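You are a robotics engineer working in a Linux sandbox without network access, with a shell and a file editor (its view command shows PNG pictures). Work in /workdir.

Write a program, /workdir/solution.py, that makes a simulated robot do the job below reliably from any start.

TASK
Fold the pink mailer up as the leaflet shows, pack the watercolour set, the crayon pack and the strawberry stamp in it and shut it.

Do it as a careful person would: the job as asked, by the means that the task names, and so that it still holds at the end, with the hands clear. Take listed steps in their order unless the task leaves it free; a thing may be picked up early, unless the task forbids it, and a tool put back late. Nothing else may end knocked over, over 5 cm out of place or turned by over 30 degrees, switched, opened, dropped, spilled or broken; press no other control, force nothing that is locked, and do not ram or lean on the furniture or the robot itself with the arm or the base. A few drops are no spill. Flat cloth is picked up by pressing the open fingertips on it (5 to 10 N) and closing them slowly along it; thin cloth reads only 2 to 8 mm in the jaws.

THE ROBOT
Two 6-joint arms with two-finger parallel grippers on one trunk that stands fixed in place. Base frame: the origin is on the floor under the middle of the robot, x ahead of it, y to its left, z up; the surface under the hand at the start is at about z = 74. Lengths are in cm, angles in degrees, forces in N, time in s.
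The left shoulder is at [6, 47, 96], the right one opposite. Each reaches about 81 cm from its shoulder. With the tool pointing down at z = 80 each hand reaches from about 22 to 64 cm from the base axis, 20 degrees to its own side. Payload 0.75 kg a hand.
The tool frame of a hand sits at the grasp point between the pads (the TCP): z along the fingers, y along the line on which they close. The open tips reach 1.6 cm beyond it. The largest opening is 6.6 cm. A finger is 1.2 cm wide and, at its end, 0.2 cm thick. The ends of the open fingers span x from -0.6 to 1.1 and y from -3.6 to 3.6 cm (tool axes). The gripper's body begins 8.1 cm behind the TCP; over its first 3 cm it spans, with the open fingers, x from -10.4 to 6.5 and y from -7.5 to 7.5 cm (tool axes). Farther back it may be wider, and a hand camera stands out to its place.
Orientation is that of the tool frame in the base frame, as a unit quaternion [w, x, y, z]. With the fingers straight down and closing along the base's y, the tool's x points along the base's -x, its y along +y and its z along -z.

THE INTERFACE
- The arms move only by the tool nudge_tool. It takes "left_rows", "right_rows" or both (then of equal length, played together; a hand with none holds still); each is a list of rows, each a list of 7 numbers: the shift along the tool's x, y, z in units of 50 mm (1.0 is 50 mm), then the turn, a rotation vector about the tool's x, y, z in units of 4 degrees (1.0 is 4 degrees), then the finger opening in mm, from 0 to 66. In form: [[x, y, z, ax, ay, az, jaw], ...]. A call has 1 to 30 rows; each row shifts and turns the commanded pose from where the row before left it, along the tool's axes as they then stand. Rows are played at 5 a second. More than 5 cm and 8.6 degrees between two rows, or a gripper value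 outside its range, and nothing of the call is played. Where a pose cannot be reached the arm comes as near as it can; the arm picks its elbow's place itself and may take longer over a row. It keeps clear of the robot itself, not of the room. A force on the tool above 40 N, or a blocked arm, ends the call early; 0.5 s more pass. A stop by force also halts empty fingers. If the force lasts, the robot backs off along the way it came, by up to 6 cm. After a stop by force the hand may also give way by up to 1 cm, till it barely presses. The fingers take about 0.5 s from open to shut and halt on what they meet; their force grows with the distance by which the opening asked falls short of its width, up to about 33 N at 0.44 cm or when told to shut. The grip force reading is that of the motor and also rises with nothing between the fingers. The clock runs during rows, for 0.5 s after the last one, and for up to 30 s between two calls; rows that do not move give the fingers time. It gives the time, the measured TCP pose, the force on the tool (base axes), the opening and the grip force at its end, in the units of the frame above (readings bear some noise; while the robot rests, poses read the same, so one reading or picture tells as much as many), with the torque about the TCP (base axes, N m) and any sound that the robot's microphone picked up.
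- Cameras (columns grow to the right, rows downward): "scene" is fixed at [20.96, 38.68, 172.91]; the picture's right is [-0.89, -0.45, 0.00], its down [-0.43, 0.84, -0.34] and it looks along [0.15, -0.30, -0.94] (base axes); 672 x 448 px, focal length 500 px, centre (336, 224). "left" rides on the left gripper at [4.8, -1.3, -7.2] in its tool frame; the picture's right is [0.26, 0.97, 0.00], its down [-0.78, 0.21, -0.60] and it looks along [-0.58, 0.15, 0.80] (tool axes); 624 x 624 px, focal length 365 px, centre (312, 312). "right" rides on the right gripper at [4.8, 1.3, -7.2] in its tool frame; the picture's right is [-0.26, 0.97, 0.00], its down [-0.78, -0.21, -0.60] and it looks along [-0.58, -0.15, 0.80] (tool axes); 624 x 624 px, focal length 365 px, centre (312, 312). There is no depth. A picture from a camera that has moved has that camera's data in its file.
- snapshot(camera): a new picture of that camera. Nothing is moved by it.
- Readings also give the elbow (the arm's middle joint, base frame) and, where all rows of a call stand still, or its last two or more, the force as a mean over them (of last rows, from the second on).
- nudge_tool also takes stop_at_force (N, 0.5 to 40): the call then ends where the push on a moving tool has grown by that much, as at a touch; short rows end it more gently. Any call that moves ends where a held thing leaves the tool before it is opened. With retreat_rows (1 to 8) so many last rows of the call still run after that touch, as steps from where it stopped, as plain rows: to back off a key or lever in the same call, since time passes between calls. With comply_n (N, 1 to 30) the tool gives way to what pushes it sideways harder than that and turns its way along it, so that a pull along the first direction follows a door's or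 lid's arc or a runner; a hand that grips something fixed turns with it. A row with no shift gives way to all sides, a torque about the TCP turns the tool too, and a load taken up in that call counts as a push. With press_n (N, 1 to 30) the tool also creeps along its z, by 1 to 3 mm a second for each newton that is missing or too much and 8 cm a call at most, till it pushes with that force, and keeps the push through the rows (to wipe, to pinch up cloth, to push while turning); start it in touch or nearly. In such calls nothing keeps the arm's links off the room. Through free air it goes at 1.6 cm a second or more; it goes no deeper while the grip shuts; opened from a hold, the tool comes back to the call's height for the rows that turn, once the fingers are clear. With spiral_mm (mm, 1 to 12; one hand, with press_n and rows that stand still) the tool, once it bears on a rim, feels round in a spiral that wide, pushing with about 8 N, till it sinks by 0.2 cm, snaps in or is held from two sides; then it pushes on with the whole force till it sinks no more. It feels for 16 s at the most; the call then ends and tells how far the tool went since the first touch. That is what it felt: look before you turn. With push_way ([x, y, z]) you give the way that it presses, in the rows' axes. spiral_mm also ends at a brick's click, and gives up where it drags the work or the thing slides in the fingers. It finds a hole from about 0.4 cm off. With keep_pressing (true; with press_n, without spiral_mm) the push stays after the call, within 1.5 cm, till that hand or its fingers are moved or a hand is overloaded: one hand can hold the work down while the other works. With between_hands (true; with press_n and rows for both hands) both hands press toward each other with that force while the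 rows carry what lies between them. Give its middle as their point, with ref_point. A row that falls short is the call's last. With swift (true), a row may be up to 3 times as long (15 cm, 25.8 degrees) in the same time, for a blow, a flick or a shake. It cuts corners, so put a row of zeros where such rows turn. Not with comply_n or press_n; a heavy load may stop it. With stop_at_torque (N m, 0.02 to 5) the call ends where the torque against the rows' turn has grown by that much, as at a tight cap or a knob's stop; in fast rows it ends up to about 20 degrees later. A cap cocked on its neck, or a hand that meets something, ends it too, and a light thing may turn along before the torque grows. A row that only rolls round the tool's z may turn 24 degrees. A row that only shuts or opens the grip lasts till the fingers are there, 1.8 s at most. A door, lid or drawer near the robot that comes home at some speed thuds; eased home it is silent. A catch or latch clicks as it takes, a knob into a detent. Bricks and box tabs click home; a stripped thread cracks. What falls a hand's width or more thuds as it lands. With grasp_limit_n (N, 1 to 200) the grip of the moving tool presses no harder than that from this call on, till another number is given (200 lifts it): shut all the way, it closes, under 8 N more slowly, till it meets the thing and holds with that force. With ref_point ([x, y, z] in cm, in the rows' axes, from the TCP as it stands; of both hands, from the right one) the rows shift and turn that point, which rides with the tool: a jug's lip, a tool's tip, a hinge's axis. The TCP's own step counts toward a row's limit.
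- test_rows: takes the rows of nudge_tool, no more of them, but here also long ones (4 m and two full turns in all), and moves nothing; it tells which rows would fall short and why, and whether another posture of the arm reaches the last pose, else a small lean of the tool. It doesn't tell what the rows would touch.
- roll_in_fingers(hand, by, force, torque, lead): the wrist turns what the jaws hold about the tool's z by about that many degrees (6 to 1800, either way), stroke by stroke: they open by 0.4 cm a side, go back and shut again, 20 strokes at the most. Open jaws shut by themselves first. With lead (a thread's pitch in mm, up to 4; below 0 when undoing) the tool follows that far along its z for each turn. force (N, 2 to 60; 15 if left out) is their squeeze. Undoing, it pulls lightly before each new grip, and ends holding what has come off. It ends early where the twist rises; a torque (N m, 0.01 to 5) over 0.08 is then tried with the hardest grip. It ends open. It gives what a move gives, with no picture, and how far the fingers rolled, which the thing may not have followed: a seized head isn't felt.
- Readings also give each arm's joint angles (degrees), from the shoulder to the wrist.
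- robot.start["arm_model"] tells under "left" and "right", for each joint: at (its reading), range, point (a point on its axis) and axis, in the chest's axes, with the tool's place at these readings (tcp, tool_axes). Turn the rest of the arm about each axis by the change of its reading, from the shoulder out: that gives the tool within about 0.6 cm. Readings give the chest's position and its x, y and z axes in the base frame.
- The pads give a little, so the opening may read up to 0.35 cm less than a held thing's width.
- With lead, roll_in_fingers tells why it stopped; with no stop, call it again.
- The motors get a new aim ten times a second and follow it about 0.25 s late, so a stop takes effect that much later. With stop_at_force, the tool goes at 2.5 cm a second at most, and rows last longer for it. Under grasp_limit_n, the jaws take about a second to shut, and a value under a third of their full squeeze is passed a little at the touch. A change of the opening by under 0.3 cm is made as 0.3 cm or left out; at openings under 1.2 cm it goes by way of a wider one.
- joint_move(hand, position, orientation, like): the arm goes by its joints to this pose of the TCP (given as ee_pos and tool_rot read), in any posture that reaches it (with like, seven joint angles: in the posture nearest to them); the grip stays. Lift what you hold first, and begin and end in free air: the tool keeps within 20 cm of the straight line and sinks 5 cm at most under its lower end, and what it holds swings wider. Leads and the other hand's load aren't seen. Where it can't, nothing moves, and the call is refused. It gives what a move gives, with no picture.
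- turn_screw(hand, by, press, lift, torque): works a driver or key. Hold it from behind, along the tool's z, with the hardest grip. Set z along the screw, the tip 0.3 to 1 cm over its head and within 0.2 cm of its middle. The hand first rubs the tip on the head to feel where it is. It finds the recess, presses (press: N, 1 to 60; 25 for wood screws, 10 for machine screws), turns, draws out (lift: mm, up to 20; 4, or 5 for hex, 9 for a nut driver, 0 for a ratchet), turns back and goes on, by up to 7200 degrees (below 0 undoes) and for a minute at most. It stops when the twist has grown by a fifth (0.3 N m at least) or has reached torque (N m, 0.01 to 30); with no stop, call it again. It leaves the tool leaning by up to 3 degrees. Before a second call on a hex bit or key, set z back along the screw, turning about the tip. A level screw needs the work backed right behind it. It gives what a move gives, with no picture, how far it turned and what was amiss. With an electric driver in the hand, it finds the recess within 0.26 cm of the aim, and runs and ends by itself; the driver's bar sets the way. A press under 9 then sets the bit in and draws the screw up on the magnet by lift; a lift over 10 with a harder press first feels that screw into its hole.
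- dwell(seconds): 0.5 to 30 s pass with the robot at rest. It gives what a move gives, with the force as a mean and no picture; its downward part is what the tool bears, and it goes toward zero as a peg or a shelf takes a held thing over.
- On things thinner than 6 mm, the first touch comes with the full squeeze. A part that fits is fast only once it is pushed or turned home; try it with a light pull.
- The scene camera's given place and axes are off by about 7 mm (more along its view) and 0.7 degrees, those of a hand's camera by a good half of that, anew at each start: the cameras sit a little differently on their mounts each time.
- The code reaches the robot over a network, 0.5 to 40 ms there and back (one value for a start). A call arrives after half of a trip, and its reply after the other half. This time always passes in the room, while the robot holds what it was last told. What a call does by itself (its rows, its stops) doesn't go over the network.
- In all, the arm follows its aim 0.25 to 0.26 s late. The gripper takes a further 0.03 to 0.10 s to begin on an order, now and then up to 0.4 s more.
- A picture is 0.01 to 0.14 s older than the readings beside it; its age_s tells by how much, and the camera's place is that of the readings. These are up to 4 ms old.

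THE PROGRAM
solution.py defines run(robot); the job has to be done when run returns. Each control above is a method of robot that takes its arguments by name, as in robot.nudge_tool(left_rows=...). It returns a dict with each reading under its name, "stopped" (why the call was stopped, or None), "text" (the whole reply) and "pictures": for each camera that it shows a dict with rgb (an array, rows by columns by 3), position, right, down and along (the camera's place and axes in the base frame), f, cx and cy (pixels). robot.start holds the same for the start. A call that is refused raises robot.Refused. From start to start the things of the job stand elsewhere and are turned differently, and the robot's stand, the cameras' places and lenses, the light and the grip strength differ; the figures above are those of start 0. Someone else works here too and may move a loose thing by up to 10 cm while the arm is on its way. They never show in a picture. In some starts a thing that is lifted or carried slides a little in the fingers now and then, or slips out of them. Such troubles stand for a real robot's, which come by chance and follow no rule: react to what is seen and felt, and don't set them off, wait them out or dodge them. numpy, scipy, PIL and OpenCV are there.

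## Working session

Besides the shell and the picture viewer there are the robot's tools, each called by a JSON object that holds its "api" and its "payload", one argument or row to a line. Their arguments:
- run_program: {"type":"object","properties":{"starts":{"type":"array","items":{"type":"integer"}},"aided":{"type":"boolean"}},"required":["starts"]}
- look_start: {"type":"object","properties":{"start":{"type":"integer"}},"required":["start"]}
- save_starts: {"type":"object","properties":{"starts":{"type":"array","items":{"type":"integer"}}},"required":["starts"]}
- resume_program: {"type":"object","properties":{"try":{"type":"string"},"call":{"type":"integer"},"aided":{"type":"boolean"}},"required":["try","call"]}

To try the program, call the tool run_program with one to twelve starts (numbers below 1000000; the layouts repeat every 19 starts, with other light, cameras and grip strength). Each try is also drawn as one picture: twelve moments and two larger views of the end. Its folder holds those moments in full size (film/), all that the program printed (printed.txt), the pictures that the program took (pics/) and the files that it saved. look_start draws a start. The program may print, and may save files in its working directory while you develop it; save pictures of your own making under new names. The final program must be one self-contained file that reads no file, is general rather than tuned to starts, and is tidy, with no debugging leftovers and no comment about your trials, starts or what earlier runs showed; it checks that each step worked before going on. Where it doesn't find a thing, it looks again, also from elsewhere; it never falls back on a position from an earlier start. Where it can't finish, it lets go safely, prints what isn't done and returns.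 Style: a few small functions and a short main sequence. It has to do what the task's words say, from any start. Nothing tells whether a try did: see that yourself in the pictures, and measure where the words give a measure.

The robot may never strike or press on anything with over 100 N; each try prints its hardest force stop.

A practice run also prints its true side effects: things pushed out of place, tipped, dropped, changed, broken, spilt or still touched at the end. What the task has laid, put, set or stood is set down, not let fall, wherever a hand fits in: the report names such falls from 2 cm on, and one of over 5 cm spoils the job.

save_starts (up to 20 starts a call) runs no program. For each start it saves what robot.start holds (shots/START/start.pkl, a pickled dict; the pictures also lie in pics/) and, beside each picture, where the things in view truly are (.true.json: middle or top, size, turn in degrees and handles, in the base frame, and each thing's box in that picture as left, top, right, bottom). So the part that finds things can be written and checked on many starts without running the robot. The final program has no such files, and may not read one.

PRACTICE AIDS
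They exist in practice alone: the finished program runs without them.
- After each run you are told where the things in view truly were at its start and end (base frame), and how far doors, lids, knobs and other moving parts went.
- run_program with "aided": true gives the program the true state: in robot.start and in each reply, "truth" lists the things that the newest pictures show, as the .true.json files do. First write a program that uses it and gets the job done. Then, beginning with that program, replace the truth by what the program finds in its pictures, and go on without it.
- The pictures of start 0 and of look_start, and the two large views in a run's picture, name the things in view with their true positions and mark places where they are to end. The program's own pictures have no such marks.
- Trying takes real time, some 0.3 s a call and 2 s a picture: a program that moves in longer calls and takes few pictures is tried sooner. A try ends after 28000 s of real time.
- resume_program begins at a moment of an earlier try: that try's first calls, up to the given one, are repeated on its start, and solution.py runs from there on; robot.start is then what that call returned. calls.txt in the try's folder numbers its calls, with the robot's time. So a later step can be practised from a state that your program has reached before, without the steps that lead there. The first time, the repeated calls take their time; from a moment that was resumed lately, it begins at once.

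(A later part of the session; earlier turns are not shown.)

{"api": "run_program", "payload": {
  "starts": [13,18,3,4,6,8,9,11],
  "aided": true
}}

```text
start 13: the program ran to its end; ended at 850 s after 296 calls; force stops 0; side effects: prize right side is still touched; prize right inner is still touched; picture: runs/078_start13/film.png
truly, at the start (base frame, cm): pink mailer middle [28.5, 3.7, 74.1], turned -68.0 degrees; watercolour set middle [32.0, -33.8, 75.7], turned -101.0 degrees; pink mailer inside top [28.8, 3.8, 74.3], turned -68.0 degrees; crayon pack middle [23.3, -32.4, 75.7], turned -96.0 degrees; strawberry stamp middle [40.7, -35.2, 75.8], turned -94.0 degrees; pink mailer back wall middle [37.8, 7.5, 74.1], turned to -0.0 degrees (shut 90.0, open 0.0); pink mailer right back ear middle [42.8, -5.1, 74.1], turned to 0.0 degrees (shut 90.0, open 0.0); pink mailer right outer wall middle [33.9, -9.5, 74.1], turned to 0.0 degrees (shut 90.0, open 0.0); pink mailer right wall top middle [35.3, -13.0, 74.1], turned to 0.0 degrees (shut 90.0, open 0.0); pink mailer front wall middle [19.2, -0.1, 74.1], turned to 0.0 degrees (shut 90.0, open 0.0); pink mailer right inner wall middle [36.7, -16.4, 74.1], turned to 0.0 degrees (shut 90.0, open 0.0); pink mailer right front ear middle [24.4, -12.6, 74.1], turned to -0.0 degrees (shut 90.0, open 0.0); pink mailer lid middle [46.9, 11.2, 74.1], turned to 0.0 degrees (shut 90.0, open 0.0); pink mailer right lid wing middle [51.7, -0.1, 74.1], turned to 0.0 degrees (shut 90.0, open 0.0); prize board middle [32.0, -33.8, 74.4], turned -99.0 degrees; pink mailer left back ear middle [32.5, 19.9, 74.1], turned to 0.0 degrees (shut 90.0, open 0.0)
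truly, at the end (base frame, cm): pink mailer middle [41.3, 0.9, 74.1], turned -74.0 degrees; watercolour set middle [32.0, -33.8, 75.7], turned -101.0 degrees; pink mailer inside top [41.7, 1.0, 74.3], turned -74.0 degrees; crayon pack middle [23.3, -32.4, 75.7], turned -96.0 degrees; strawberry stamp middle [40.7, -35.2, 75.8], turned -94.0 degrees; pink mailer right wall top middle [44.2, -9.2, 81.0], turned to 87.3 degrees (shut 90.0, open 0.0); pink mailer right inner wall middle [44.1, -8.9, 77.6], turned to 93.1 degrees (shut 90.0, open 0.0); pink mailer right outer wall middle [44.3, -9.5, 77.6], turned to 90.1 degrees (shut 90.0, open 0.0); pink mailer right front ear middle [40.6, -10.2, 77.5], turned to 89.7 degrees (shut 90.0, open 0.0); pink mailer right lid wing middle [50.7, -9.1, 87.5], turned to 0.1 degrees (shut 90.0, open 0.0); pink mailer front wall middle [34.9, -0.9, 77.5], turned to 89.2 degrees (shut 90.0, open 0.0); pink mailer back wall middle [47.7, 2.8, 77.6], turned to 89.3 degrees (shut 90.0, open 0.0); pink mailer lid middle [47.3, 2.6, 87.4], turned to 4.7 degrees (shut 90.0, open 0.0); pink mailer tuck flap middle [46.7, 2.5, 96.9], turned to 0.0 degrees (shut 90.0, open 0.0); pink mailer left front ear middle [34.3, 11.1, 77.5], turned to 66.4 degrees (shut 90.0, open 0.0); pink mailer left back ear middle [41.8, 13.2, 77.5], turned to 67.2 degrees (shut 90.0, open 0.0)
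truly, parts that move: pink mailer back wall turns from 90 (shut) to 0 (open) degrees: -0 at the start, -0 to 91.1 on the way, 89.3 at the end; pink mailer right back ear turns from 90 (shut) to 0 (open) degrees: 0 at the start, -4.6 to 140 on the way, 89.6 at the end; pink mailer right outer wall turns from 90 (shut) to 0 (open) degrees: 0 at the start, -4.5 to 90.4 on the way, 90.1 at the end; pink mailer right wall top turns from 90 (shut) to 0 (open) degrees: 0 at the start, -0.8 to 98.2 on the way, 87.3 at the end; pink mailer front wall turns from 90 (shut) to 0 (open) degrees: 0 at the start, 0 to 143.5 on the way, 89.2 at the end; pink mailer right inner wall turns from 90 (shut) to 0 (open) degrees: 0 at the start, 0 to 101.4 on the way, 93.1 at the end; pink mailer right front ear turns from 90 (shut) to 0 (open) degrees: -0 at the start, -19.2 to 144 on the way, 89.7 at the end; pink mailer lid turns from 90 (shut) to 0 (open) degrees: 0 at the start, 0 to 15.1 on the way, 4.7 at the end

start 18: the program ran to its end; ended at 944 s after 366 calls; force stops 1, the hardest at 40 N; side effects: none; picture: runs/078_start18/film.png
truly, at the start (base frame, cm): pink mailer middle [37.6, 9.4, 74.1], turned -54.0 degrees; watercolour set middle [42.2, -26.1, 75.7], turned -67.0 degrees; pink mailer inside top [37.9, 9.7, 74.3], turned -54.0 degrees; crayon pack middle [34.2, -29.8, 75.7], turned -62.0 degrees; strawberry stamp middle [50.2, -22.4, 75.8], turned -60.0 degrees; prize board middle [42.2, -26.1, 74.4], turned -65.0 degrees; pink mailer right front ear middle [37.7, -7.3, 74.1], turned to -0.0 degrees (shut 90.0, open 0.0); pink mailer right inner wall middle [50.5, -8.0, 74.1], turned to 0.0 degrees (shut 90.0, open 0.0); pink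 mailer right wall top middle [48.3, -5.0, 74.1], turned to 0.0 degrees (shut 90.0, open 0.0); pink mailer right outer wall middle [46.1, -2.0, 74.1], turned to 0.0 degrees (shut 90.0, open 0.0); pink mailer front wall middle [29.6, 3.5, 74.1], turned to 0.0 degrees (shut 90.0, open 0.0); pink mailer left front ear middle [21.6, 14.4, 74.1], turned to -0.0 degrees (shut 90.0, open 0.0); pink mailer left outer wall middle [29.1, 20.9, 74.1], turned to 0.0 degrees (shut 90.0, open 0.0); pink mailer left wall top middle [26.9, 23.9, 74.1], turned to 0.0 degrees (shut 90.0, open 0.0); pink mailer back wall middle [45.7, 15.4, 74.1], turned to -0.0 degrees (shut 90.0, open 0.0); pink mailer left inner wall middle [24.7, 26.9, 74.1], turned to 0.0 degrees (shut 90.0, open 0.0)
truly, at the end (base frame, cm): pink mailer middle [35.6, 13.0, 74.1], turned -97.0 degrees; watercolour set middle [42.2, -26.1, 75.7], turned -67.0 degrees; pink mailer inside top [36.0, 13.0, 74.3], turned -97.0 degrees; crayon pack middle [34.2, -29.8, 75.7], turned -62.0 degrees; strawberry stamp middle [50.2, -22.4, 75.8], turned -60.0 degrees; pink mailer left lid wing middle [47.7, 23.8, 86.9], turned to -1.1 degrees (shut 90.0, open 0.0); pink mailer left inner wall middle [38.4, 34.5, 74.9], turned to 0.5 degrees (shut 90.0, open 0.0); pink mailer left wall top middle [37.9, 30.8, 74.6], turned to 0.4 degrees (shut 90.0, open 0.0); pink mailer left back ear middle [42.0, 23.4, 78.2], turned to 78.4 degrees (shut 90.0, open 0.0); pink mailer left front ear middle [32.7, 24.4, 77.9], turned to 81.9 degrees (shut 90.0, open 0.0); pink mailer left outer wall middle [37.4, 27.1, 74.4], turned to 3.7 degrees (shut 90.0, open 0.0); pink mailer tuck flap middle [48.3, 11.4, 96.1], turned to 0.0 degrees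 (shut 90.0, open 0.0); prize board middle [42.2, -26.1, 74.4], turned -65.0 degrees; pink mailer lid middle [46.0, 11.7, 86.9], turned to 6.5 degrees (shut 90.0, open 0.0); pink mailer back wall middle [43.4, 12.0, 77.4], turned to 69.9 degrees (shut 90.0, open 0.0); pink mailer front wall middle [28.4, 14.0, 77.5], turned to 78.7 degrees (shut 90.0, open 0.0)
truly, parts that move: pink mailer right front ear turns from 90 (shut) to 0 (open) degrees: -0 at the start, -20.4 to 142.9 on the way, 83.7 at the end; pink mailer right inner wall turns from 90 (shut) to 0 (open) degrees: 0 at the start, 0 to 154.1 on the way, 93.5 at the end; pink mailer right wall top turns from 90 (shut) to 0 (open) degrees: 0 at the start, -1 to 43.9 on the way, 22.8 at the end; pink mailer right outer wall turns from 90 (shut) to 0 (open) degrees: 0 at the start, -1.7 to 90.4 on the way, 11.6 at the end; pink mailer front wall turns from 90 (shut) to 0 (open) degrees: 0 at the start, 0 to 143.9 on the way, 78.7 at the end; pink mailer left front ear turns from 90 (shut) to 0 (open) degrees: -0 at the start, -20.4 to 143 on the way, 81.9 at the end; pink mailer left outer wall turns from 90 (shut) to 0 (open) degrees: 0 at the start, -0.6 to 15 on the way, 3.7 at the end; pink mailer left wall top turns from 90 (shut) to 0 (open) degrees: 0 at the start, 0 to 1 on the way, 0.4 at the end

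start 3: the program ran to its end; ended at 871 s after 314 calls; force stops 0; side effects: prize right side is still touched; prize right inner is still touched; picture: runs/078_start3/film.png
truly, at the start (base frame, cm): pink mailer middle [30.0, 6.0, 74.1], turned -115.0 degrees; watercolour set middle [42.3, -35.2, 75.7], turned 47.0 degrees; pink mailer inside top [30.4, 5.8, 74.3], turned -115.0 degrees; crayon pack middle [48.9, -41.0, 75.7], turned 52.0 degrees; strawberry stamp middle [35.7, -29.4, 75.8], turned 54.0 degrees; pink mailer right outer wall middle [24.0, -6.9, 74.1], turned to 0.0 degrees (shut 90.0, open 0.0); pink mailer right back ear middle [33.3, -10.4, 74.1], turned to 0.0 degrees (shut 90.0, open 0.0); pink mailer right wall top middle [22.4, -10.3, 74.1], turned to 0.0 degrees (shut 90.0, open 0.0); pink mailer back wall middle [39.1, 1.7, 74.1], turned to -0.0 degrees (shut 90.0, open 0.0); pink mailer right inner wall middle [20.9, -13.7, 74.1], turned to 0.0 degrees (shut 90.0, open 0.0); pink mailer front wall middle [20.9, 10.2, 74.1], turned to 0.0 degrees (shut 90.0, open 0.0); pink mailer right lid wing middle [43.0, -13.6, 74.1], turned to 0.0 degrees (shut 90.0, open 0.0); pink mailer lid middle [48.1, -2.4, 74.1], turned to 0.0 degrees (shut 90.0, open 0.0); pink mailer left outer wall middle [36.0, 18.9, 74.1], turned to 0.0 degrees (shut 90.0, open 0.0); pink mailer left back ear middle [44.7, 14.0, 74.1], turned to 0.0 degrees (shut 90.0, open 0.0); prize board middle [42.3, -35.2, 74.4], turned 49.0 degrees
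truly, at the end (base frame, cm): pink mailer middle [41.9, 0.9, 74.1], turned -74.0 degrees; watercolour set middle [42.3, -35.2, 75.7], turned 47.0 degrees; pink mailer inside top [42.3, 1.0, 74.3], turned -74.0 degrees; crayon pack middle [48.9, -41.0, 75.7], turned 52.0 degrees; strawberry stamp middle [35.7, -29.4, 75.8], turned 54.0 degrees; pink mailer right wall top middle [44.7, -9.1, 80.9], turned to 94.1 degrees (shut 90.0, open 0.0); pink mailer right outer wall middle [44.8, -9.5, 77.6], turned to 90.1 degrees (shut 90.0, open 0.0); pink mailer right inner wall middle [44.7, -8.9, 77.5], turned to 86.3 degrees (shut 90.0, open 0.0); pink mailer right front ear middle [41.1, -10.2, 77.5], turned to 89.7 degrees (shut 90.0, open 0.0); pink mailer right lid wing middle [51.3, -9.2, 87.5], turned to 0.1 degrees (shut 90.0, open 0.0); pink mailer front wall middle [35.4, -0.9, 77.5], turned to 87.9 degrees (shut 90.0, open 0.0); pink mailer back wall middle [48.4, 2.8, 77.6], turned to 87.8 degrees (shut 90.0, open 0.0); pink mailer lid middle [48.0, 2.6, 87.4], turned to 6.9 degrees (shut 90.0, open 0.0); pink mailer tuck flap middle [47.3, 2.4, 96.9], turned to 0.0 degrees (shut 90.0, open 0.0); pink mailer left front ear middle [35.2, 10.7, 77.5], turned to 76.4 degrees (shut 90.0, open 0.0); pink mailer left back ear middle [42.6, 12.8, 77.5], turned to 76.2 degrees (shut 90.0, open 0.0)
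truly, parts that move: pink mailer right outer wall turns from 90 (shut) to 0 (open) degrees: 0 at the start, -1.6 to 90.4 on the way, 90.1 at the end; pink mailer right back ear turns from 90 (shut) to 0 (open) degrees: 0 at the start, -5.1 to 140.6 on the way, 89.6 at the end; pink mailer right wall top turns from 90 (shut) to 0 (open) degrees: 0 at the start, -0.9 to 94.1 on the way, 94.1 at the end; pink mailer back wall turns from 90 (shut) to 0 (open) degrees: -0 at the start, -0 to 88.3 on the way, 87.8 at the end; pink mailer right inner wall turns from 90 (shut) to 0 (open) degrees: 0 at the start, 0 to 120.4 on the way, 86.3 at the end; pink mailer front wall turns from 90 (shut) to 0 (open) degrees: 0 at the start, 0 to 145.4 on the way, 87.9 at the end; pink mailer right lid wing turns from 90 (shut) to 0 (open) degrees: 0 at the start, 0 to 0.3 on the way, 0.1 at the end; pink mailer lid turns from 90 (shut) to 0 (open) degrees: 0 at the start, 0 to 20.5 on the way, 6.9 at the end

start 4: the program ran to its end; ended at 771 s after 293 calls; force stops 0; side effects: prize back is still touched; picture: runs/078_start4/film.png
truly, at the start (base frame, cm): pink mailer middle [29.6, 2.8, 74.2], turned -62.0 degrees; watercolour set middle [38.8, -34.3, 75.7], turned -1.0 degrees; pink mailer inside top [29.9, 3.0, 74.3], turned -62.0 degrees; crayon pack middle [39.0, -43.1, 75.8], turned 4.0 degrees; strawberry stamp middle [38.6, -25.5, 75.8], turned 6.0 degrees; pink mailer front wall middle [20.7, -2.0, 74.1], turned to 0.0 degrees (shut 90.0, open 0.0); pink mailer right outer wall middle [36.4, -9.7, 74.2], turned to 0.0 degrees (shut 90.0, open 0.0); pink mailer back wall middle [38.4, 7.6, 74.2], turned to -0.0 degrees (shut 90.0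, open 0.0); pink mailer right front ear middle [27.3, -13.8, 74.1], turned to -0.0 degrees (shut 90.0, open 0.0); pink mailer right wall top middle [38.1, -13.0, 74.2], turned to -0.0 degrees (shut 90.0, open 0.0); prize board middle [38.8, -34.3, 74.5], turned 1.0 degrees; pink mailer right back ear middle [44.7, -4.3, 74.2], turned to -0.0 degrees (shut 90.0, open 0.0); pink mailer left outer wall middle [22.8, 15.3, 74.2], turned to -0.0 degrees (shut 90.0, open 0.0); pink mailer right inner wall middle [39.9, -16.2, 74.2], turned to -0.0 degrees (shut 90.0, open 0.0); pink mailer left back ear middle [31.9, 19.4, 74.2], turned to 0.0 degrees (shut 90.0, open 0.0); pink mailer left wall top middle [21.0, 18.6, 74.2], turned to -0.0 degrees (shut 90.0, open 0.0)
truly, at the end (base frame, cm): pink mailer middle [27.0, -5.6, 86.8], turned -173.0 degrees; watercolour set middle [38.5, -34.3, 75.7], turned 0.0 degrees; pink mailer inside top [27.0, -5.9, 86.5], turned -173.0 degrees; crayon pack middle [38.9, -43.1, 75.7], turned 5.0 degrees; strawberry stamp middle [41.5, -26.2, 75.8], turned 14.0 degrees; pink mailer tuck flap middle [28.5, -30.5, 81.3], turned to 0.3 degrees (shut 90.0, open 0.0); prize board middle [38.5, -34.3, 74.4], turned 2.0 degrees; pink mailer lid middle [27.1, -21.1, 80.8], turned to 5.3 degrees (shut 90.0, open 0.0); pink mailer left lid wing middle [38.7, -19.7, 77.2], turned to 4.4 degrees (shut 90.0, open 0.0); pink mailer right lid wing middle [15.5, -22.7, 84.7], turned to -0.9 degrees (shut 90.0, open 0.0); pink mailer front wall middle [29.7, -6.1, 94.5], turned to 77.1 degrees (shut 90.0, open 0.0); pink mailer left front ear middle [40.1, -6.1, 88.5], turned to 66.3 degrees (shut 90.0, open 0.0); pink mailer left back ear middle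 [37.6, -9.8, 79.6], turned to 65.4 degrees (shut 90.0, open 0.0); pink mailer right front ear middle [18.9, -9.0, 95.4], turned to 84.3 degrees (shut 90.0, open 0.0); pink mailer back wall middle [25.7, -11.3, 80.7], turned to 69.3 degrees (shut 90.0, open 0.0); pink mailer right inner wall middle [14.8, -12.4, 92.9], turned to 85.8 degrees (shut 90.0, open 0.0)
truly, parts that move: pink mailer front wall turns from 90 (shut) to 0 (open) degrees: 0 at the start, 0 to 145.7 on the way, 77.1 at the end; pink mailer right outer wall turns from 90 (shut) to 0 (open) degrees: 0 at the start, -1.1 to 90.4 on the way, 27.1 at the end; pink mailer back wall turns from 90 (shut) to 0 (open) degrees: -0 at the start, -0 to 88.9 on the way, 69.3 at the end; pink mailer right front ear turns from 90 (shut) to 0 (open) degrees: -0 at the start, -25.3 to 141.5 on the way, 84.3 at the end; pink mailer right wall top turns from 90 (shut) to 0 (open) degrees: -0 at the start, -0.9 to 70.5 on the way, 36.4 at the end; pink mailer right back ear turns from 90 (shut) to 0 (open) degrees: -0 at the start, -4.6 to 143.6 on the way, 83.3 at the end; pink mailer left outer wall turns from 90 (shut) to 0 (open) degrees: -0 at the start, -0.1 to 14.9 on the way, 6.3 at the end; pink mailer right inner wall turns from 90 (shut) to 0 (open) degrees: -0 at the start, -0 to 149.9 on the way, 85.8 at the end
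  return _methods._mean(a, axis=axis, dtype=dtype,
  ret = ret.dtype.type(ret / rcount)

start 6: the program ran to its end; ended at 850 s after 299 calls; force stops 0; side effects: prize right side is still touched; prize right inner is still touched; picture: runs/078_start6/film.png
truly, at the start (base frame, cm): pink mailer middle [26.9, 7.5, 74.1], turned -105.0 degrees; watercolour set middle [37.8, -31.4, 75.7], turned -177.0 degrees; pink mailer inside top [27.3, 7.4, 74.3], turned -105.0 degrees; crayon pack middle [37.0, -22.7, 75.7], turned -172.0 degrees; strawberry stamp middle [38.7, -40.2, 75.8], turned -170.0 degrees; prize board middle [37.8, -31.4, 74.4], turned -175.0 degrees; pink mailer back wall middle [36.6, 5.0, 74.1], turned to -0.0 degrees (shut 90.0, open 0.0); pink mailer right outer wall middle [23.2, -6.2, 74.1], turned to 0.0 degrees (shut 90.0, open 0.0); pink mailer right back ear middle [33.0, -8.0, 74.1], turned to 0.0 degrees (shut 90.0, open 0.0); pink mailer right wall top middle [22.3, -9.8, 74.1], turned to 0.0 degrees (shut 90.0, open 0.0); pink mailer front wall middle [17.2, 10.1, 74.1], turned to 0.0 degrees (shut 90.0, open 0.0); pink mailer right inner wall middle [21.3, -13.4, 74.1], turned to 0.0 degrees (shut 90.0, open 0.0); pink mailer lid middle [46.2, 2.4, 74.1], turned to 0.0 degrees (shut 90.0, open 0.0); pink mailer right lid wing middle [43.1, -9.4, 74.1], turned to 0.0 degrees (shut 90.0, open 0.0); pink mailer left back ear middle [39.9, 18.0, 74.1], turned to 0.0 degrees (shut 90.0, open 0.0); pink mailer left outer wall middle [30.5, 21.3, 74.1], turned to 0.0 degrees (shut 90.0, open 0.0)
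truly, at the end (base frame, cm): pink mailer middle [41.7, 0.5, 74.1], turned -75.0 degrees; watercolour set middle [37.8, -31.4, 75.7], turned -177.0 degrees; pink mailer inside top [42.1, 0.6, 74.3], turned -75.0 degrees; crayon pack middle [37.0, -22.7, 75.7], turned -172.0 degrees; strawberry stamp middle [38.7, -40.2, 75.8], turned -170.0 degrees; pink mailer right wall top middle [44.4, -9.6, 80.9], turned to 91.3 degrees (shut 90.0, open 0.0); pink mailer right inner wall middle [44.3, -9.3, 77.6], turned to 89.1 degrees (shut 90.0, open 0.0); pink mailer right outer wall middle [44.5, -9.9, 77.6], turned to 90.3 degrees (shut 90.0, open 0.0); pink mailer right front ear middle [40.8, -10.6, 77.5], turned to 89.9 degrees (shut 90.0, open 0.0); pink mailer right lid wing middle [50.7, -9.8, 87.5], turned to 0.2 degrees (shut 90.0, open 0.0); pink mailer front wall middle [35.2, -1.2, 77.5], turned to 89.0 degrees (shut 90.0, open 0.0); pink mailer back wall middle [48.2, 2.3, 77.6], turned to 88.9 degrees (shut 90.0, open 0.0); pink mailer lid middle [47.5, 2.1, 87.4], turned to 7.5 degrees (shut 90.0, open 0.0); pink mailer tuck flap middle [46.5, 1.8, 96.9], turned to 0.0 degrees (shut 90.0, open 0.0); pink mailer left front ear middle [35.0, 10.7, 77.5], turned to 70.0 degrees (shut 90.0, open 0.0); prize board middle [37.8, -31.4, 74.4], turned -175.0 degrees
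truly, parts that move: pink mailer back wall turns from 90 (shut) to 0 (open) degrees: -0 at the start, -0.1 to 89.9 on the way, 88.9 at the end; pink mailer right outer wall turns from 90 (shut) to 0 (open) degrees: 0 at the start, -1.7 to 90.4 on the way, 90.3 at the end; pink mailer right back ear turns from 90 (shut) to 0 (open) degrees: 0 at the start, -3.5 to 142.8 on the way, 89.6 at the end; pink mailer right wall top turns from 90 (shut) to 0 (open) degrees: 0 at the start, -1 to 97.2 on the way, 91.3 at the end; pink mailer front wall turns from 90 (shut) to 0 (open) degrees: 0 at the start, 0 to 143.9 on the way, 89 at the end; pink mailer right inner wall turns from 90 (shut) to 0 (open) degrees: 0 at the start, 0 to 109.4 on the way, 89.1 at the end; pink mailer lid turns from 90 (shut) to 0 (open) degrees: 0 at the start, 0 to 21.2 on the way, 7.5 at the end; pink mailer right lid wing turns from 90 (shut) to 0 (open) degrees: 0 at the start, 0 to 0.3 on the way, 0.2 at the end

start 8: the program ran to its end; ended at 878 s after 311 calls; force stops 0; side effects: prize right side is still touched; prize right inner is still touched; picture: runs/078_start8/film.png
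truly, at the start (base frame, cm): pink mailer middle [27.8, 5.0, 74.2], turned -67.0 degrees; watercolour set middle [36.2, -31.0, 75.7], turned 138.0 degrees; pink mailer inside top [28.2, 5.1, 74.3], turned -67.0 degrees; crayon pack middle [41.8, -24.3, 75.8], turned 143.0 degrees; strawberry stamp middle [30.6, -37.8, 75.8], turned 145.0 degrees; prize board middle [36.2, -31.0, 74.5], turned 140.0 degrees; pink mailer right inner wall middle [36.2, -15.0, 74.1], turned to -0.0 degrees (shut 90.0, open 0.0); pink mailer right outer wall middle [33.4, -8.2, 74.2], turned to 0.0 degrees (shut 90.0, open 0.0); pink mailer right wall top middle [34.8, -11.6, 74.2], turned to -0.0 degrees (shut 90.0, open 0.0); pink mailer front wall middle [18.6, 1.1, 74.2], turned to -0.0 degrees (shut 90.0, open 0.0); pink mailer back wall middle [37.1, 8.9, 74.1], turned to 0.0 degrees (shut 90.0, open 0.0); pink mailer right front ear middle [23.9, -11.3, 74.2], turned to -0.0 degrees (shut 90.0, open 0.0); pink mailer right back ear middle [42.2, -3.6, 74.1], turned to 0.0 degrees (shut 90.0, open 0.0); pink mailer left outer wall middle [22.3, 18.1, 74.2], turned to 0.0 degrees (shut 90.0, open 0.0); pink mailer lid middle [46.2, 12.7, 74.1], turned to -0.0 degrees (shut 90.0, open 0.0); pink mailer left back ear middle [31.8, 21.2, 74.1], turned to 0.0 degrees (shut 90.0, open 0.0)
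truly, at the end (base frame, cm): pink mailer middle [41.6, 0.4, 74.2], turned -75.0 degrees; watercolour set middle [33.7, -30.8, 75.7], turned 148.0 degrees; pink mailer inside top [42.0, 0.5, 74.3], turned -75.0 degrees; crayon pack middle [38.1, -23.2, 75.7], turned 153.0 degrees; strawberry stamp middle [29.4, -38.5, 75.8], turned 155.0 degrees; pink mailer right wall top middle [44.3, -9.8, 80.9], turned to 94.2 degrees (shut 90.0, open 0.0); pink mailer right outer wall middle [44.4, -10.1, 77.6], turned to 89.9 degrees (shut 90.0, open 0.0); pink mailer right inner wall middle [44.2, -9.5, 77.5], turned to 86.2 degrees (shut 90.0, open 0.0); pink mailer right front ear middle [40.7, -10.8, 77.5], turned to 89.6 degrees (shut 90.0, open 0.0); pink mailer right lid wing middle [50.9, -9.9, 87.5], turned to 0.1 degrees (shut 90.0, open 0.0); pink mailer front wall middle [35.1, -1.4, 77.5], turned to 88.6 degrees (shut 90.0, open 0.0); pink mailer back wall middle [48.1, 2.1, 77.6], turned to 88.2 degrees (shut 90.0, open 0.0); pink mailer lid middle [47.8, 2.0, 87.4], turned to 6.0 degrees (shut 90.0, open 0.0); pink mailer tuck flap middle [47.1, 1.8, 96.9], turned to 0.0 degrees (shut 90.0, open 0.0); pink mailer left front ear middle [35.0, 10.3, 77.5], turned to 73.3 degrees (shut 90.0, open 0.0); pink mailer left back ear middle [42.4, 12.4, 77.5], turned to 71.3 degrees (shut 90.0, open 0.0)
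truly, parts that move: pink mailer right inner wall turns from 90 (shut) to 0 (open) degrees: -0 at the start, -0.1 to 109.9 on the way, 86.2 at the end; pink mailer right outer wall turns from 90 (shut) to 0 (open) degrees: 0 at the start, -1.2 to 90.4 on the way, 89.9 at the end; pink mailer right wall top turns from 90 (shut) to 0 (open) degrees: -0 at the start, -1 to 95 on the way, 94.2 at the end; pink mailer front wall turns from 90 (shut) to 0 (open) degrees: -0 at the start, -0 to 144.6 on the way, 88.6 at the end; pink mailer back wall turns from 90 (shut) to 0 (open) degrees: 0 at the start, 0 to 88.7 on the way, 88.2 at the end; pink mailer right front ear turns from 90 (shut) to 0 (open) degrees: -0 at the start, -22.2 to 141.8 on the way, 89.6 at the end; pink mailer right back ear turns from 90 (shut) to 0 (open) degrees: 0 at the start, -3.5 to 141.7 on the way, 89.6 at the end; pink mailer left outer wall turns from 90 (shut) to 0 (open) degrees: 0 at the start, -0.8 to 5.5 on the way, -0.2 at the end

start 9: the program ran to its end; ended at 722 s after 272 calls; force stops 0; side effects: prize right side is still touched; prize right inner is still touched; picture: runs/078_start9/film.png
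truly, at the start (base frame, cm): pink mailer middle [28.3, 14.2, 74.1], turned -80.0 degrees; watercolour set middle [45.3, -32.4, 75.7], turned -29.0 degrees; pink mailer inside top [28.7, 14.3, 74.3], turned -80.0 degrees; crayon pack middle [41.4, -40.2, 75.7], turned -24.0 degrees; strawberry stamp middle [49.2, -24.5, 75.8], turned -22.0 degrees; pink mailer back wall middle [38.2, 16.0, 74.1], turned to -0.0 degrees (shut 90.0, open 0.0); pink mailer right back ear middle [40.5, 2.8, 74.1], turned to 0.0 degrees (shut 90.0, open 0.0); pink mailer right outer wall middle [30.9, 0.2, 74.1], turned to 0.0 degrees (shut 90.0, open 0.0); pink mailer right wall top middle [31.5, -3.5, 74.1], turned to 0.0 degrees (shut 90.0, open 0.0); pink mailer front wall middle [18.4, 12.4, 74.1], turned to 0.0 degrees (shut 90.0, open 0.0); pink mailer lid middle [47.9, 17.8, 74.1], turned to 0.0 degrees (shut 90.0, open 0.0); pink mailer right inner wall middle [32.2, -7.1, 74.1], turned to 0.0 degrees (shut 90.0, open 0.0); pink mailer right lid wing middle [50.2, 5.8, 74.1], turned to 0.0 degrees (shut 90.0, open 0.0); pink mailer right front ear middle [21.0, -0.9, 74.1], turned to -0.0 degrees (shut 90.0, open 0.0); prize board middle [45.3, -32.4, 74.4], turned -27.0 degrees; pink mailer left back ear middle [35.6, 29.3, 74.1], turned to 0.0 degrees (shut 90.0, open 0.0)
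truly, at the end (base frame, cm): pink mailer middle [43.4, -30.9, 91.2], turned -123.0 degrees; watercolour set middle [45.3, -32.4, 75.7], turned -29.0 degrees; pink mailer inside top [43.6, -31.2, 91.0], turned -123.0 degrees; crayon pack middle [41.4, -40.2, 75.7], turned -24.0 degrees; strawberry stamp middle [49.2, -24.5, 75.8], turned -22.0 degrees; pink mailer right inner wall middle [41.4, -42.9, 102.3], turned to 82.1 degrees (shut 90.0, open 0.0); pink mailer right wall top middle [38.1, -43.6, 102.2], turned to 24.8 degrees (shut 90.0, open 0.0); pink mailer right outer wall middle [38.2, -40.9, 99.6], turned to 22.3 degrees (shut 90.0, open 0.0); pink mailer right front ear middle [41.0, -36.4, 101.8], turned to 82.6 degrees (shut 90.0, open 0.0); pink mailer right back ear middle [43.0, -43.1, 95.4], turned to 79.8 degrees (shut 90.0, open 0.0); pink mailer right lid wing middle [50.7, -50.1, 95.1], turned to 0.2 degrees (shut 90.0, open 0.0); pink mailer front wall middle [45.1, -26.7, 97.7], turned to 81.6 degrees (shut 90.0, open 0.0); pink mailer back wall middle [47.5, -37.1, 86.8], turned to 65.5 degrees (shut 90.0, open 0.0); pink mailer lid middle [56.1, -41.6, 88.2], turned to 5.3 degrees (shut 90.0, open 0.0); pink mailer left front ear middle [51.1, -20.5, 89.3], turned to 65.5 degrees (shut 90.0, open 0.0); pink mailer left back ear middle [53.2, -27.4, 82.4], turned to 65.1 degrees (shut 90.0, open 0.0)
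truly, parts that move: pink mailer back wall turns from 90 (shut) to 0 (open) degrees: -0 at the start, -0 to 81.9 on the way, 65.5 at the end; pink mailer right back ear turns from 90 (shut) to 0 (open) degrees: 0 at the start, -3.8 to 138.4 on the way, 79.8 at the end; pink mailer right outer wall turns from 90 (shut) to 0 (open) degrees: 0 at the start, -2 to 90.4 on the way, 22.3 at the end; pink mailer right wall top turns from 90 (shut) to 0 (open) degrees: 0 at the start, -0.9 to 63.8 on the way, 24.8 at the end; pink mailer front wall turns from 90 (shut) to 0 (open) degrees: 0 at the start, 0 to 143.8 on the way, 81.6 at the end; pink mailer lid turns from 90 (shut) to 0 (open) degrees: 0 at the start, 0 to 16.4 on the way, 5.3 at the end; pink mailer right inner wall turns from 90 (shut) to 0 (open) degrees: 0 at the start, 0 to 120.1 on the way, 82.1 at the end; pink mailer right lid wing turns from 90 (shut) to 0 (open) degrees: 0 at the start, 0 to 0.3 on the way, 0.2 at the end
  return _methods._mean(a, axis=axis, dtype=dtype,
  ret = ret.dtype.type(ret / rcount)

start 11: the program ran to its end; ended at 1218 s after 467 calls; force stops 0; side effects: none; picture: runs/078_start11/film.png
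truly, at the start (base frame, cm): pink mailer middle [32.0, -2.1, 74.2], turned -90.0 degrees; watercolour set middle [42.5, -29.1, 75.7], turned 112.0 degrees; pink mailer inside top [32.4, -2.1, 74.3], turned -90.0 degrees; crayon pack middle [50.6, -25.6, 75.8], turned 117.0 degrees; strawberry stamp middle [34.5, -32.6, 75.8], turned 119.0 degrees; pink mailer front wall middle [22.0, -2.1, 74.2], turned to 0.0 degrees (shut 90.0, open 0.0); prize board middle [42.5, -29.1, 74.5], turned 114.0 degrees; pink mailer left outer wall middle [31.9, 12.2, 74.2], turned to 0.0 degrees (shut 90.0, open 0.0); pink mailer left front ear middle [22.0, 11.4, 74.2], turned to -0.0 degrees (shut 90.0, open 0.0); pink mailer back wall middle [42.1, -2.0, 74.1], turned to 0.0 degrees (shut 90.0, open 0.0); pink mailer left wall top middle [31.9, 15.9, 74.2], turned to -0.0 degrees (shut 90.0, open 0.0); pink mailer right inner wall middle [32.1, -23.7, 74.2], turned to -0.0 degrees (shut 90.0, open 0.0); pink mailer left back ear middle [41.9, 11.5, 74.1], turned to 0.0 degrees (shut 90.0, open 0.0); pink mailer right outer wall middle [32.0, -16.3, 74.2], turned to 0.0 degrees (shut 90.0, open 0.0); pink mailer right front ear middle [22.1, -15.6, 74.2], turned to -0.0 degrees (shut 90.0, open 0.0); pink mailer left inner wall middle [31.9, 19.6, 74.2], turned to -0.0 degrees (shut 90.0, open 0.0)
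truly, at the end (base frame, cm): prize board middle [42.6, -28.6, 74.4], turned 112.0 degrees; pink mailer left wall top middle [37.6, 10.8, 80.9], turned to 94.3 degrees (shut 90.0, open 0.0); pink mailer right wall top middle [39.5, -10.2, 80.9], turned to 92.7 degrees (shut 90.0, open 0.0); pink mailer right outer wall middle [39.5, -10.5, 77.6], turned to 89.6 degrees (shut 90.0, open 0.0); pink mailer left outer wall middle [37.5, 11.1, 77.6], turned to 89.6 degrees (shut 90.0, open 0.0); pink mailer right inner wall middle [39.4, -9.8, 77.6], turned to 86.7 degrees (shut 90.0, open 0.0); pink mailer left inner wall middle [37.6, 10.4, 77.5], turned to 85.1 degrees (shut 90.0, open 0.0); pink mailer right lid wing middle [39.4, -9.1, 78.2], turned to 95.2 degrees (shut 90.0, open 0.0); pink mailer left lid wing middle [37.7, 9.7, 78.2], turned to 96.3 degrees (shut 90.0, open 0.0)
truly, parts that move: pink mailer front wall turns from 90 (shut) to 0 (open) degrees: 0 at the start, 0 to 144.7 on the way, 89.2 at the end; pink mailer left outer wall turns from 90 (shut) to 0 (open) degrees: 0 at the start, -0.1 to 90.4 on the way, 89.6 at the end; pink mailer left front ear turns from 90 (shut) to 0 (open) degrees: -0 at the start, -22.4 to 140.2 on the way, 89.6 at the end; pink mailer back wall turns from 90 (shut) to 0 (open) degrees: 0 at the start, -0.1 to 91.1 on the way, 91.1 at the end; pink mailer left wall top turns from 90 (shut) to 0 (open) degrees: -0 at the start, -0 to 98.8 on the way, 94.3 at the end; pink mailer right inner wall turns from 90 (shut) to 0 (open) degrees: -0 at the start, -0 to 109.9 on the way, 86.7 at the end; pink mailer left back ear turns from 90 (shut) to 0 (open) degrees: 0 at the start, -5 to 144.4 on the way, 89.6 at the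 end; pink mailer right outer wall turns from 90 (shut) to 0 (open) degrees: 0 at the start, -2.6 to 90.4 on the way, 89.6 at the end
```

```bash
cd /workdir; for s in 13 3 6 8; do echo "#### $s"; sed -n '/== 9/,$p' runs/078_start$s/log.txt | grep -v '^  aligned' | cut -c1-170 | head -32; done
```

```text
#### 13
== 9 roll_side from call 213
[low] #223 x=35.3 y=12.3 yaw=-5 front=89 back=88 lid=5 Lfe=81 Lbe=83 Rfe=90 Rbe=90 Ro=89 Rt=98 Ri=59
  () r miss [-0.1  0.   0.2] 0deg F [-10. -19.   4.] w 3.62
STOP stopped in row 8 (right hand): the held thing left the tool; the commanded pose is now the [-1.3 -0.6  2.5] [-1.2 -2.1  1.2]
[caged] #228 x=35.3 y=11.9 yaw=-5 tilt=4 front=89 back=89 lid=5 Lfe=76 Lbe=77 Lo=4 Rfe=90 Rbe=90 Ro=90 Rt=80 Ri=100
  SOUND 229 heard: click, click
[seated] #231 x=35.2 y=11.6 yaw=-5 front=90 back=91 lid=5 Lfe=67 Lbe=67 Rfe=90 Rbe=90 Ro=90 Rt=80 Ri=100
  () r miss [-0.1 -0.6 -0.9] 1deg F [ 2.  8. 11.] w 0.92
[look] #241 t=683 x=35.5 y=10.9(!11.5) yaw=-6 lid=8 Lfe=91(!66) Lbe=89(!66) e=0.71
== 10 kink_flap from call 241
[look] #250 t=707 x=41.1 y=0.6(!1.2) yaw=15(!17) lid=8 Lfe=91(!66) Lbe=88(!67) e=0.92
[look] #259 t=736 x=41.2 y=0.4(!0.9) yaw=15 lid=8 Lfe=91(!66) Lbe=88(!67) Li=26 e=0.90
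== 11 lift_flap from call 259
[look] #268 t=764 x=41.2 y=0.5 yaw=15 lid=6 Lfe=91(!66) Lbe=87(!67) Lo=2 Li=32 e=0.95
[look] #277 t=793 x=41.2 y=0.5 yaw=15 lid=6 Lfe=91(!66) Lbe=87(!67) Lo=2 Li=33 e=0.98
[look] #286 t=821 x=41.1 y=0.5 yaw=15 lid=6 Lfe=91(!66) Lbe=86(!67) Lo=2 Li=32 e=0.96
[look] #295 t=850 x=41.0 y=0.5 yaw=15 lid=6 Lfe=91(!66) Lbe=86(!67) Lo=3 Li=31 e=0.95
FAILED Trouble("lift flap with the left hand doesn't work") ['steps:1502', 'fold:1332'] 295
[failed] #296 x=41.3 y=0.9 yaw=16 lid=5 Lfe=66 Lbe=67
#### 3
== 9 roll_side from call 213
[low] #223 x=35.4 y=12.3 yaw=-5 front=84 back=85 lid=6 Lfe=83 Lbe=83 Rfe=89 Rbe=89 Ro=88 Rt=68 Ri=86
  () r miss [-0.1  0.1  0.1] 0deg F [ -9. -22.   5.] w 3.81
STOP stopped in row 6 (right hand): the held thing left the tool; the commanded pose is now the [ 1.1 -0.4  1.7] [1.8 3.4 0.2]
[caged] #228 x=35.5 y=12.3 yaw=-5 tilt=3 front=84 back=86 lid=7 Lfe=81 Lbe=81 Lo=3 Rfe=90 Rbe=90 Ro=90 Rt=57 Ri=119
[seated] #231 x=35.5 y=12.3 yaw=-5 front=85 back=87 lid=7 Lfe=78 Lbe=77 Rfe=90 Rbe=90 Ro=90 Rt=63 Ri=117
  () r miss [-0.1  0.  -0.2] 0deg F [ 6. 11. 20.] w 0.85
STOP stopped in row 8 (right hand): the held thing left the tool; the commanded pose is now the [-0.4  0.8  0.9] [ 0.6 -0.4  0.1]
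[caged] #237 x=35.5 y=12.2 yaw=-5 front=85 back=87 lid=6 Lfe=78 Lbe=77 Rfe=90 Rbe=90 Ro=90 Rt=57 Ri=119
[seated] #240 x=35.5 y=12.2 yaw=-5 front=85 back=87 lid=7 Lfe=78 Lbe=77 Rfe=90 Rbe=90 Ro=90 Rt=62 Ri=118
  () r miss [-0.2  0.   0.1] 0deg F [ -5. -11.  24.] w 0.9
STOP stopped in row 8 (right hand): the held thing left the tool; the commanded pose is now the [1.  0.8 1.7] [ 0.8  0.4 -0.3]
[caged] #246 x=35.5 y=12.2 yaw=-5 front=85 back=87 lid=7 Lfe=79 Lbe=78 Rfe=90 Rbe=90 Ro=90 Rt=58 Ri=120
  SOUND 248 heard: click, click
[seated] #249 x=35.5 y=12.1 yaw=-5 front=86 back=88 lid=7 Lfe=76 Lbe=75 Rfe=90 Rbe=90 Ro=90 Rt=83 Ri=97
  () r miss [-0.4 -0.1 -1. ] 1deg F [ -5. -10.  22.] w 0.92
[look] #259 t=707 x=35.4 y=11.5(!12.0) yaw=-6 lid=7 Lfe=87(!74) Lbe=86(!74) e=0.98
== 10 kink_flap from call 259
[look] #268 t=731 x=41.5 y=0.8 yaw=16 lid=7 Lfe=87(!75) Lbe=85(!75) e=0.98
[look] #277 t=759 x=41.6 y=0.5 yaw=16 lid=7 Lfe=87(!75) Lbe=85(!75) Li=22 e=0.98
== 11 lift_flap from call 277
[look] #286 t=787 x=41.7 y=0.5 yaw=15 lid=6 Lfe=87(!76) Lbe=85(!76) Lo=3 Li=25 e=0.99
[look] #295 t=815 x=41.7 y=0.6 yaw=15 lid=7 Lfe=87(!76) Lbe=85(!76) Lo=4 Li=25 e=0.99
[look] #304 t=842 x=41.7 y=0.6 yaw=15 lid=7 Lfe=87(!76) Lbe=85(!76) Lo=5 Li=25 e=0.99
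[look] #313 t=870 x=41.8 y=0.6 yaw=15 lid=7 Lfe=87(!76) Lbe=84(!76) Lo=5 Li=24 e=0.97
FAILED Trouble("lift flap with the left hand doesn't work") ['steps:1502', 'fold:1332'] 313
[failed] #314 x=41.9 y=0.9 yaw=16 lid=7 Lfe=76 Lbe=76
#### 6
== 9 roll_side from call 213
STOP stopped in row 21 (right hand): the held thing left the tool; the commanded pose is now th [-3.5  1.9  4.5] [-1.  -1.9  0.7]
[low] #226 x=35.9 y=11.7 yaw=-6 front=89 back=87 lid=7 Lfe=77 Lbe=77 Rfe=90 Rbe=90 Ro=89 Rt=97 Ri=59
  () r miss [0.3 0.1 0.3] 0deg F [-2. -6.  5.] w 3.63
STOP stopped in row 8 (right hand): the held thing left the tool; the commanded pose is now the [-3.1  1.1  3.3] [-2.8 -4.4 -0.6]
[caged] #231 x=35.8 y=11.6 yaw=-6 front=90 back=88 lid=7 Lfe=76 Lbe=75 Rfe=90 Rbe=90 Ro=90 Rt=69 Ri=109
  SOUND 233 heard: click, click
[seated] #234 x=35.6 y=11.3 yaw=-6 front=91 back=89 lid=8 Lfe=71 Lbe=70 Rfe=90 Rbe=90 Ro=90 Rt=81 Ri=100
  () r miss [-0.1 -0.3 -1.1] 1deg F [ 5.  8. 10.] w 0.94
[look] #244 t=683 x=35.4 y=11.2 yaw=-5 lid=9 Lfe=83(!69) Lbe=84(!68) e=0.86
== 10 kink_flap from call 244
[look] #253 t=707 x=41.3 y=0.5 yaw=15 lid=8 Lfe=83(!69) Lbe=83(!68) e=0.92
[look] #262 t=735 x=41.6 y=0.4 yaw=15 lid=8 Lfe=83(!69) Lbe=83(!68) Li=24 e=0.91
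== 11 lift_flap from call 262
[look] #271 t=763 x=41.5 y=0.5 yaw=15 lid=8 Lfe=83(!70) Lbe=83(!69) Lo=1 Li=29 e=0.99
[look] #280 t=792 x=41.6 y=0.5 yaw=15 lid=8 Lfe=83(!70) Lbe=83 Lo=2 Li=30 e=0.99
[look] #289 t=820 x=41.6 y=0.5 yaw=15 lid=8 Lfe=83(!70) Lbe=83 Lo=2 Li=29 e=0.99
[look] #298 t=849 x=41.5 y=0.5 yaw=15 lid=8 Lfe=83(!70) Lbe=83 Lo=2 Li=29 e=0.99
FAILED Trouble("lift flap with the left hand doesn't work") ['steps:1502', 'fold:1332'] 298
[failed] #299 x=41.7 y=0.5 yaw=15 lid=8 Lfe=70
#### 8
== 9 roll_side from call 222
[low] #232 x=35.9 y=11.6 yaw=-5 front=86 back=85 lid=6 Lfe=82 Lbe=83 Rfe=90 Rbe=90 Ro=89 Rt=92 Ri=63
  () r miss [0.6 0.1 0.5] 1deg F [ -9. -21.   5.] w 3.74
STOP stopped in row 6 (right hand): the held thing left the tool; the commanded pose is now the [ 0.4 -0.4  2.9] [2.8 5.2 0.6]
[caged] #237 x=35.8 y=11.8 yaw=-6 tilt=5 front=86 back=85 lid=6 Lfe=85 Lbe=84 Lo=5 Rfe=90 Rbe=90 Ro=90 Rt=69 Ri=109
[seated] #240 x=35.6 y=11.5 yaw=-7 front=87 back=87 lid=6 Lfe=76 Lbe=75 Rfe=90 Rbe=90 Ro=90 Rt=75 Ri=106
  () r miss [-0.2 -0.1 -1. ] 1deg F [ 3. 10. 10.] w 0.94
[caged] #243 x=35.6 y=11.5 yaw=-7 front=87 back=87 lid=6 Lfe=78 Lbe=76 Rfe=90 Rbe=90 Ro=90 Rt=75 Ri=104
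  SOUND 245 heard: click, click
[seated] #246 x=35.6 y=11.4 yaw=-7 front=88 back=88 lid=6 Lfe=74 Lbe=72 Rfe=90 Rbe=90 Ro=90 Rt=80 Ri=100
  () r miss [ 0.2 -0.2 -1. ] 1deg F [ 6.  9. 16.] w 0.94
[look] #256 t=710 x=35.3 y=11.3 yaw=-6 lid=7 Lfe=84(!73) Lbe=83(!71) e=0.84
== 10 kink_flap from call 256
[look] #265 t=734 x=41.0 y=0.8 yaw=15 Lfe=84(!73) Lbe=83(!71) e=0.98
[look] #274 t=762 x=41.3 y=0.6 yaw=15 Lfe=84(!73) Lbe=84(!71) Li=13 e=0.96
== 11 lift_flap from call 274
[look] #283 t=791 x=41.2 y=0.6 yaw=15 Lfe=84(!73) Lbe=83(!71) Lo=5 Li=20 e=0.98
[look] #292 t=819 x=41.4 y=0.6 yaw=15 Lfe=84(!73) Lbe=83(!71) Lo=3 Li=23 e=0.96
[look] #301 t=848 x=41.4 y=0.6 yaw=15 Lfe=84(!73) Lbe=83(!71) Lo=3 Li=25 e=0.95
[look] #310 t=877 x=41.2 y=0.7 yaw=15 Lfe=84(!73) Lbe=84(!71) Lo=3 Li=24 e=0.96
FAILED Trouble("lift flap with the left hand doesn't work") ['steps:1502', 'fold:1332'] 310
[failed] #311 x=41.6 y=0.4 yaw=15 lid=6 Lfe=73 Lbe=71
```

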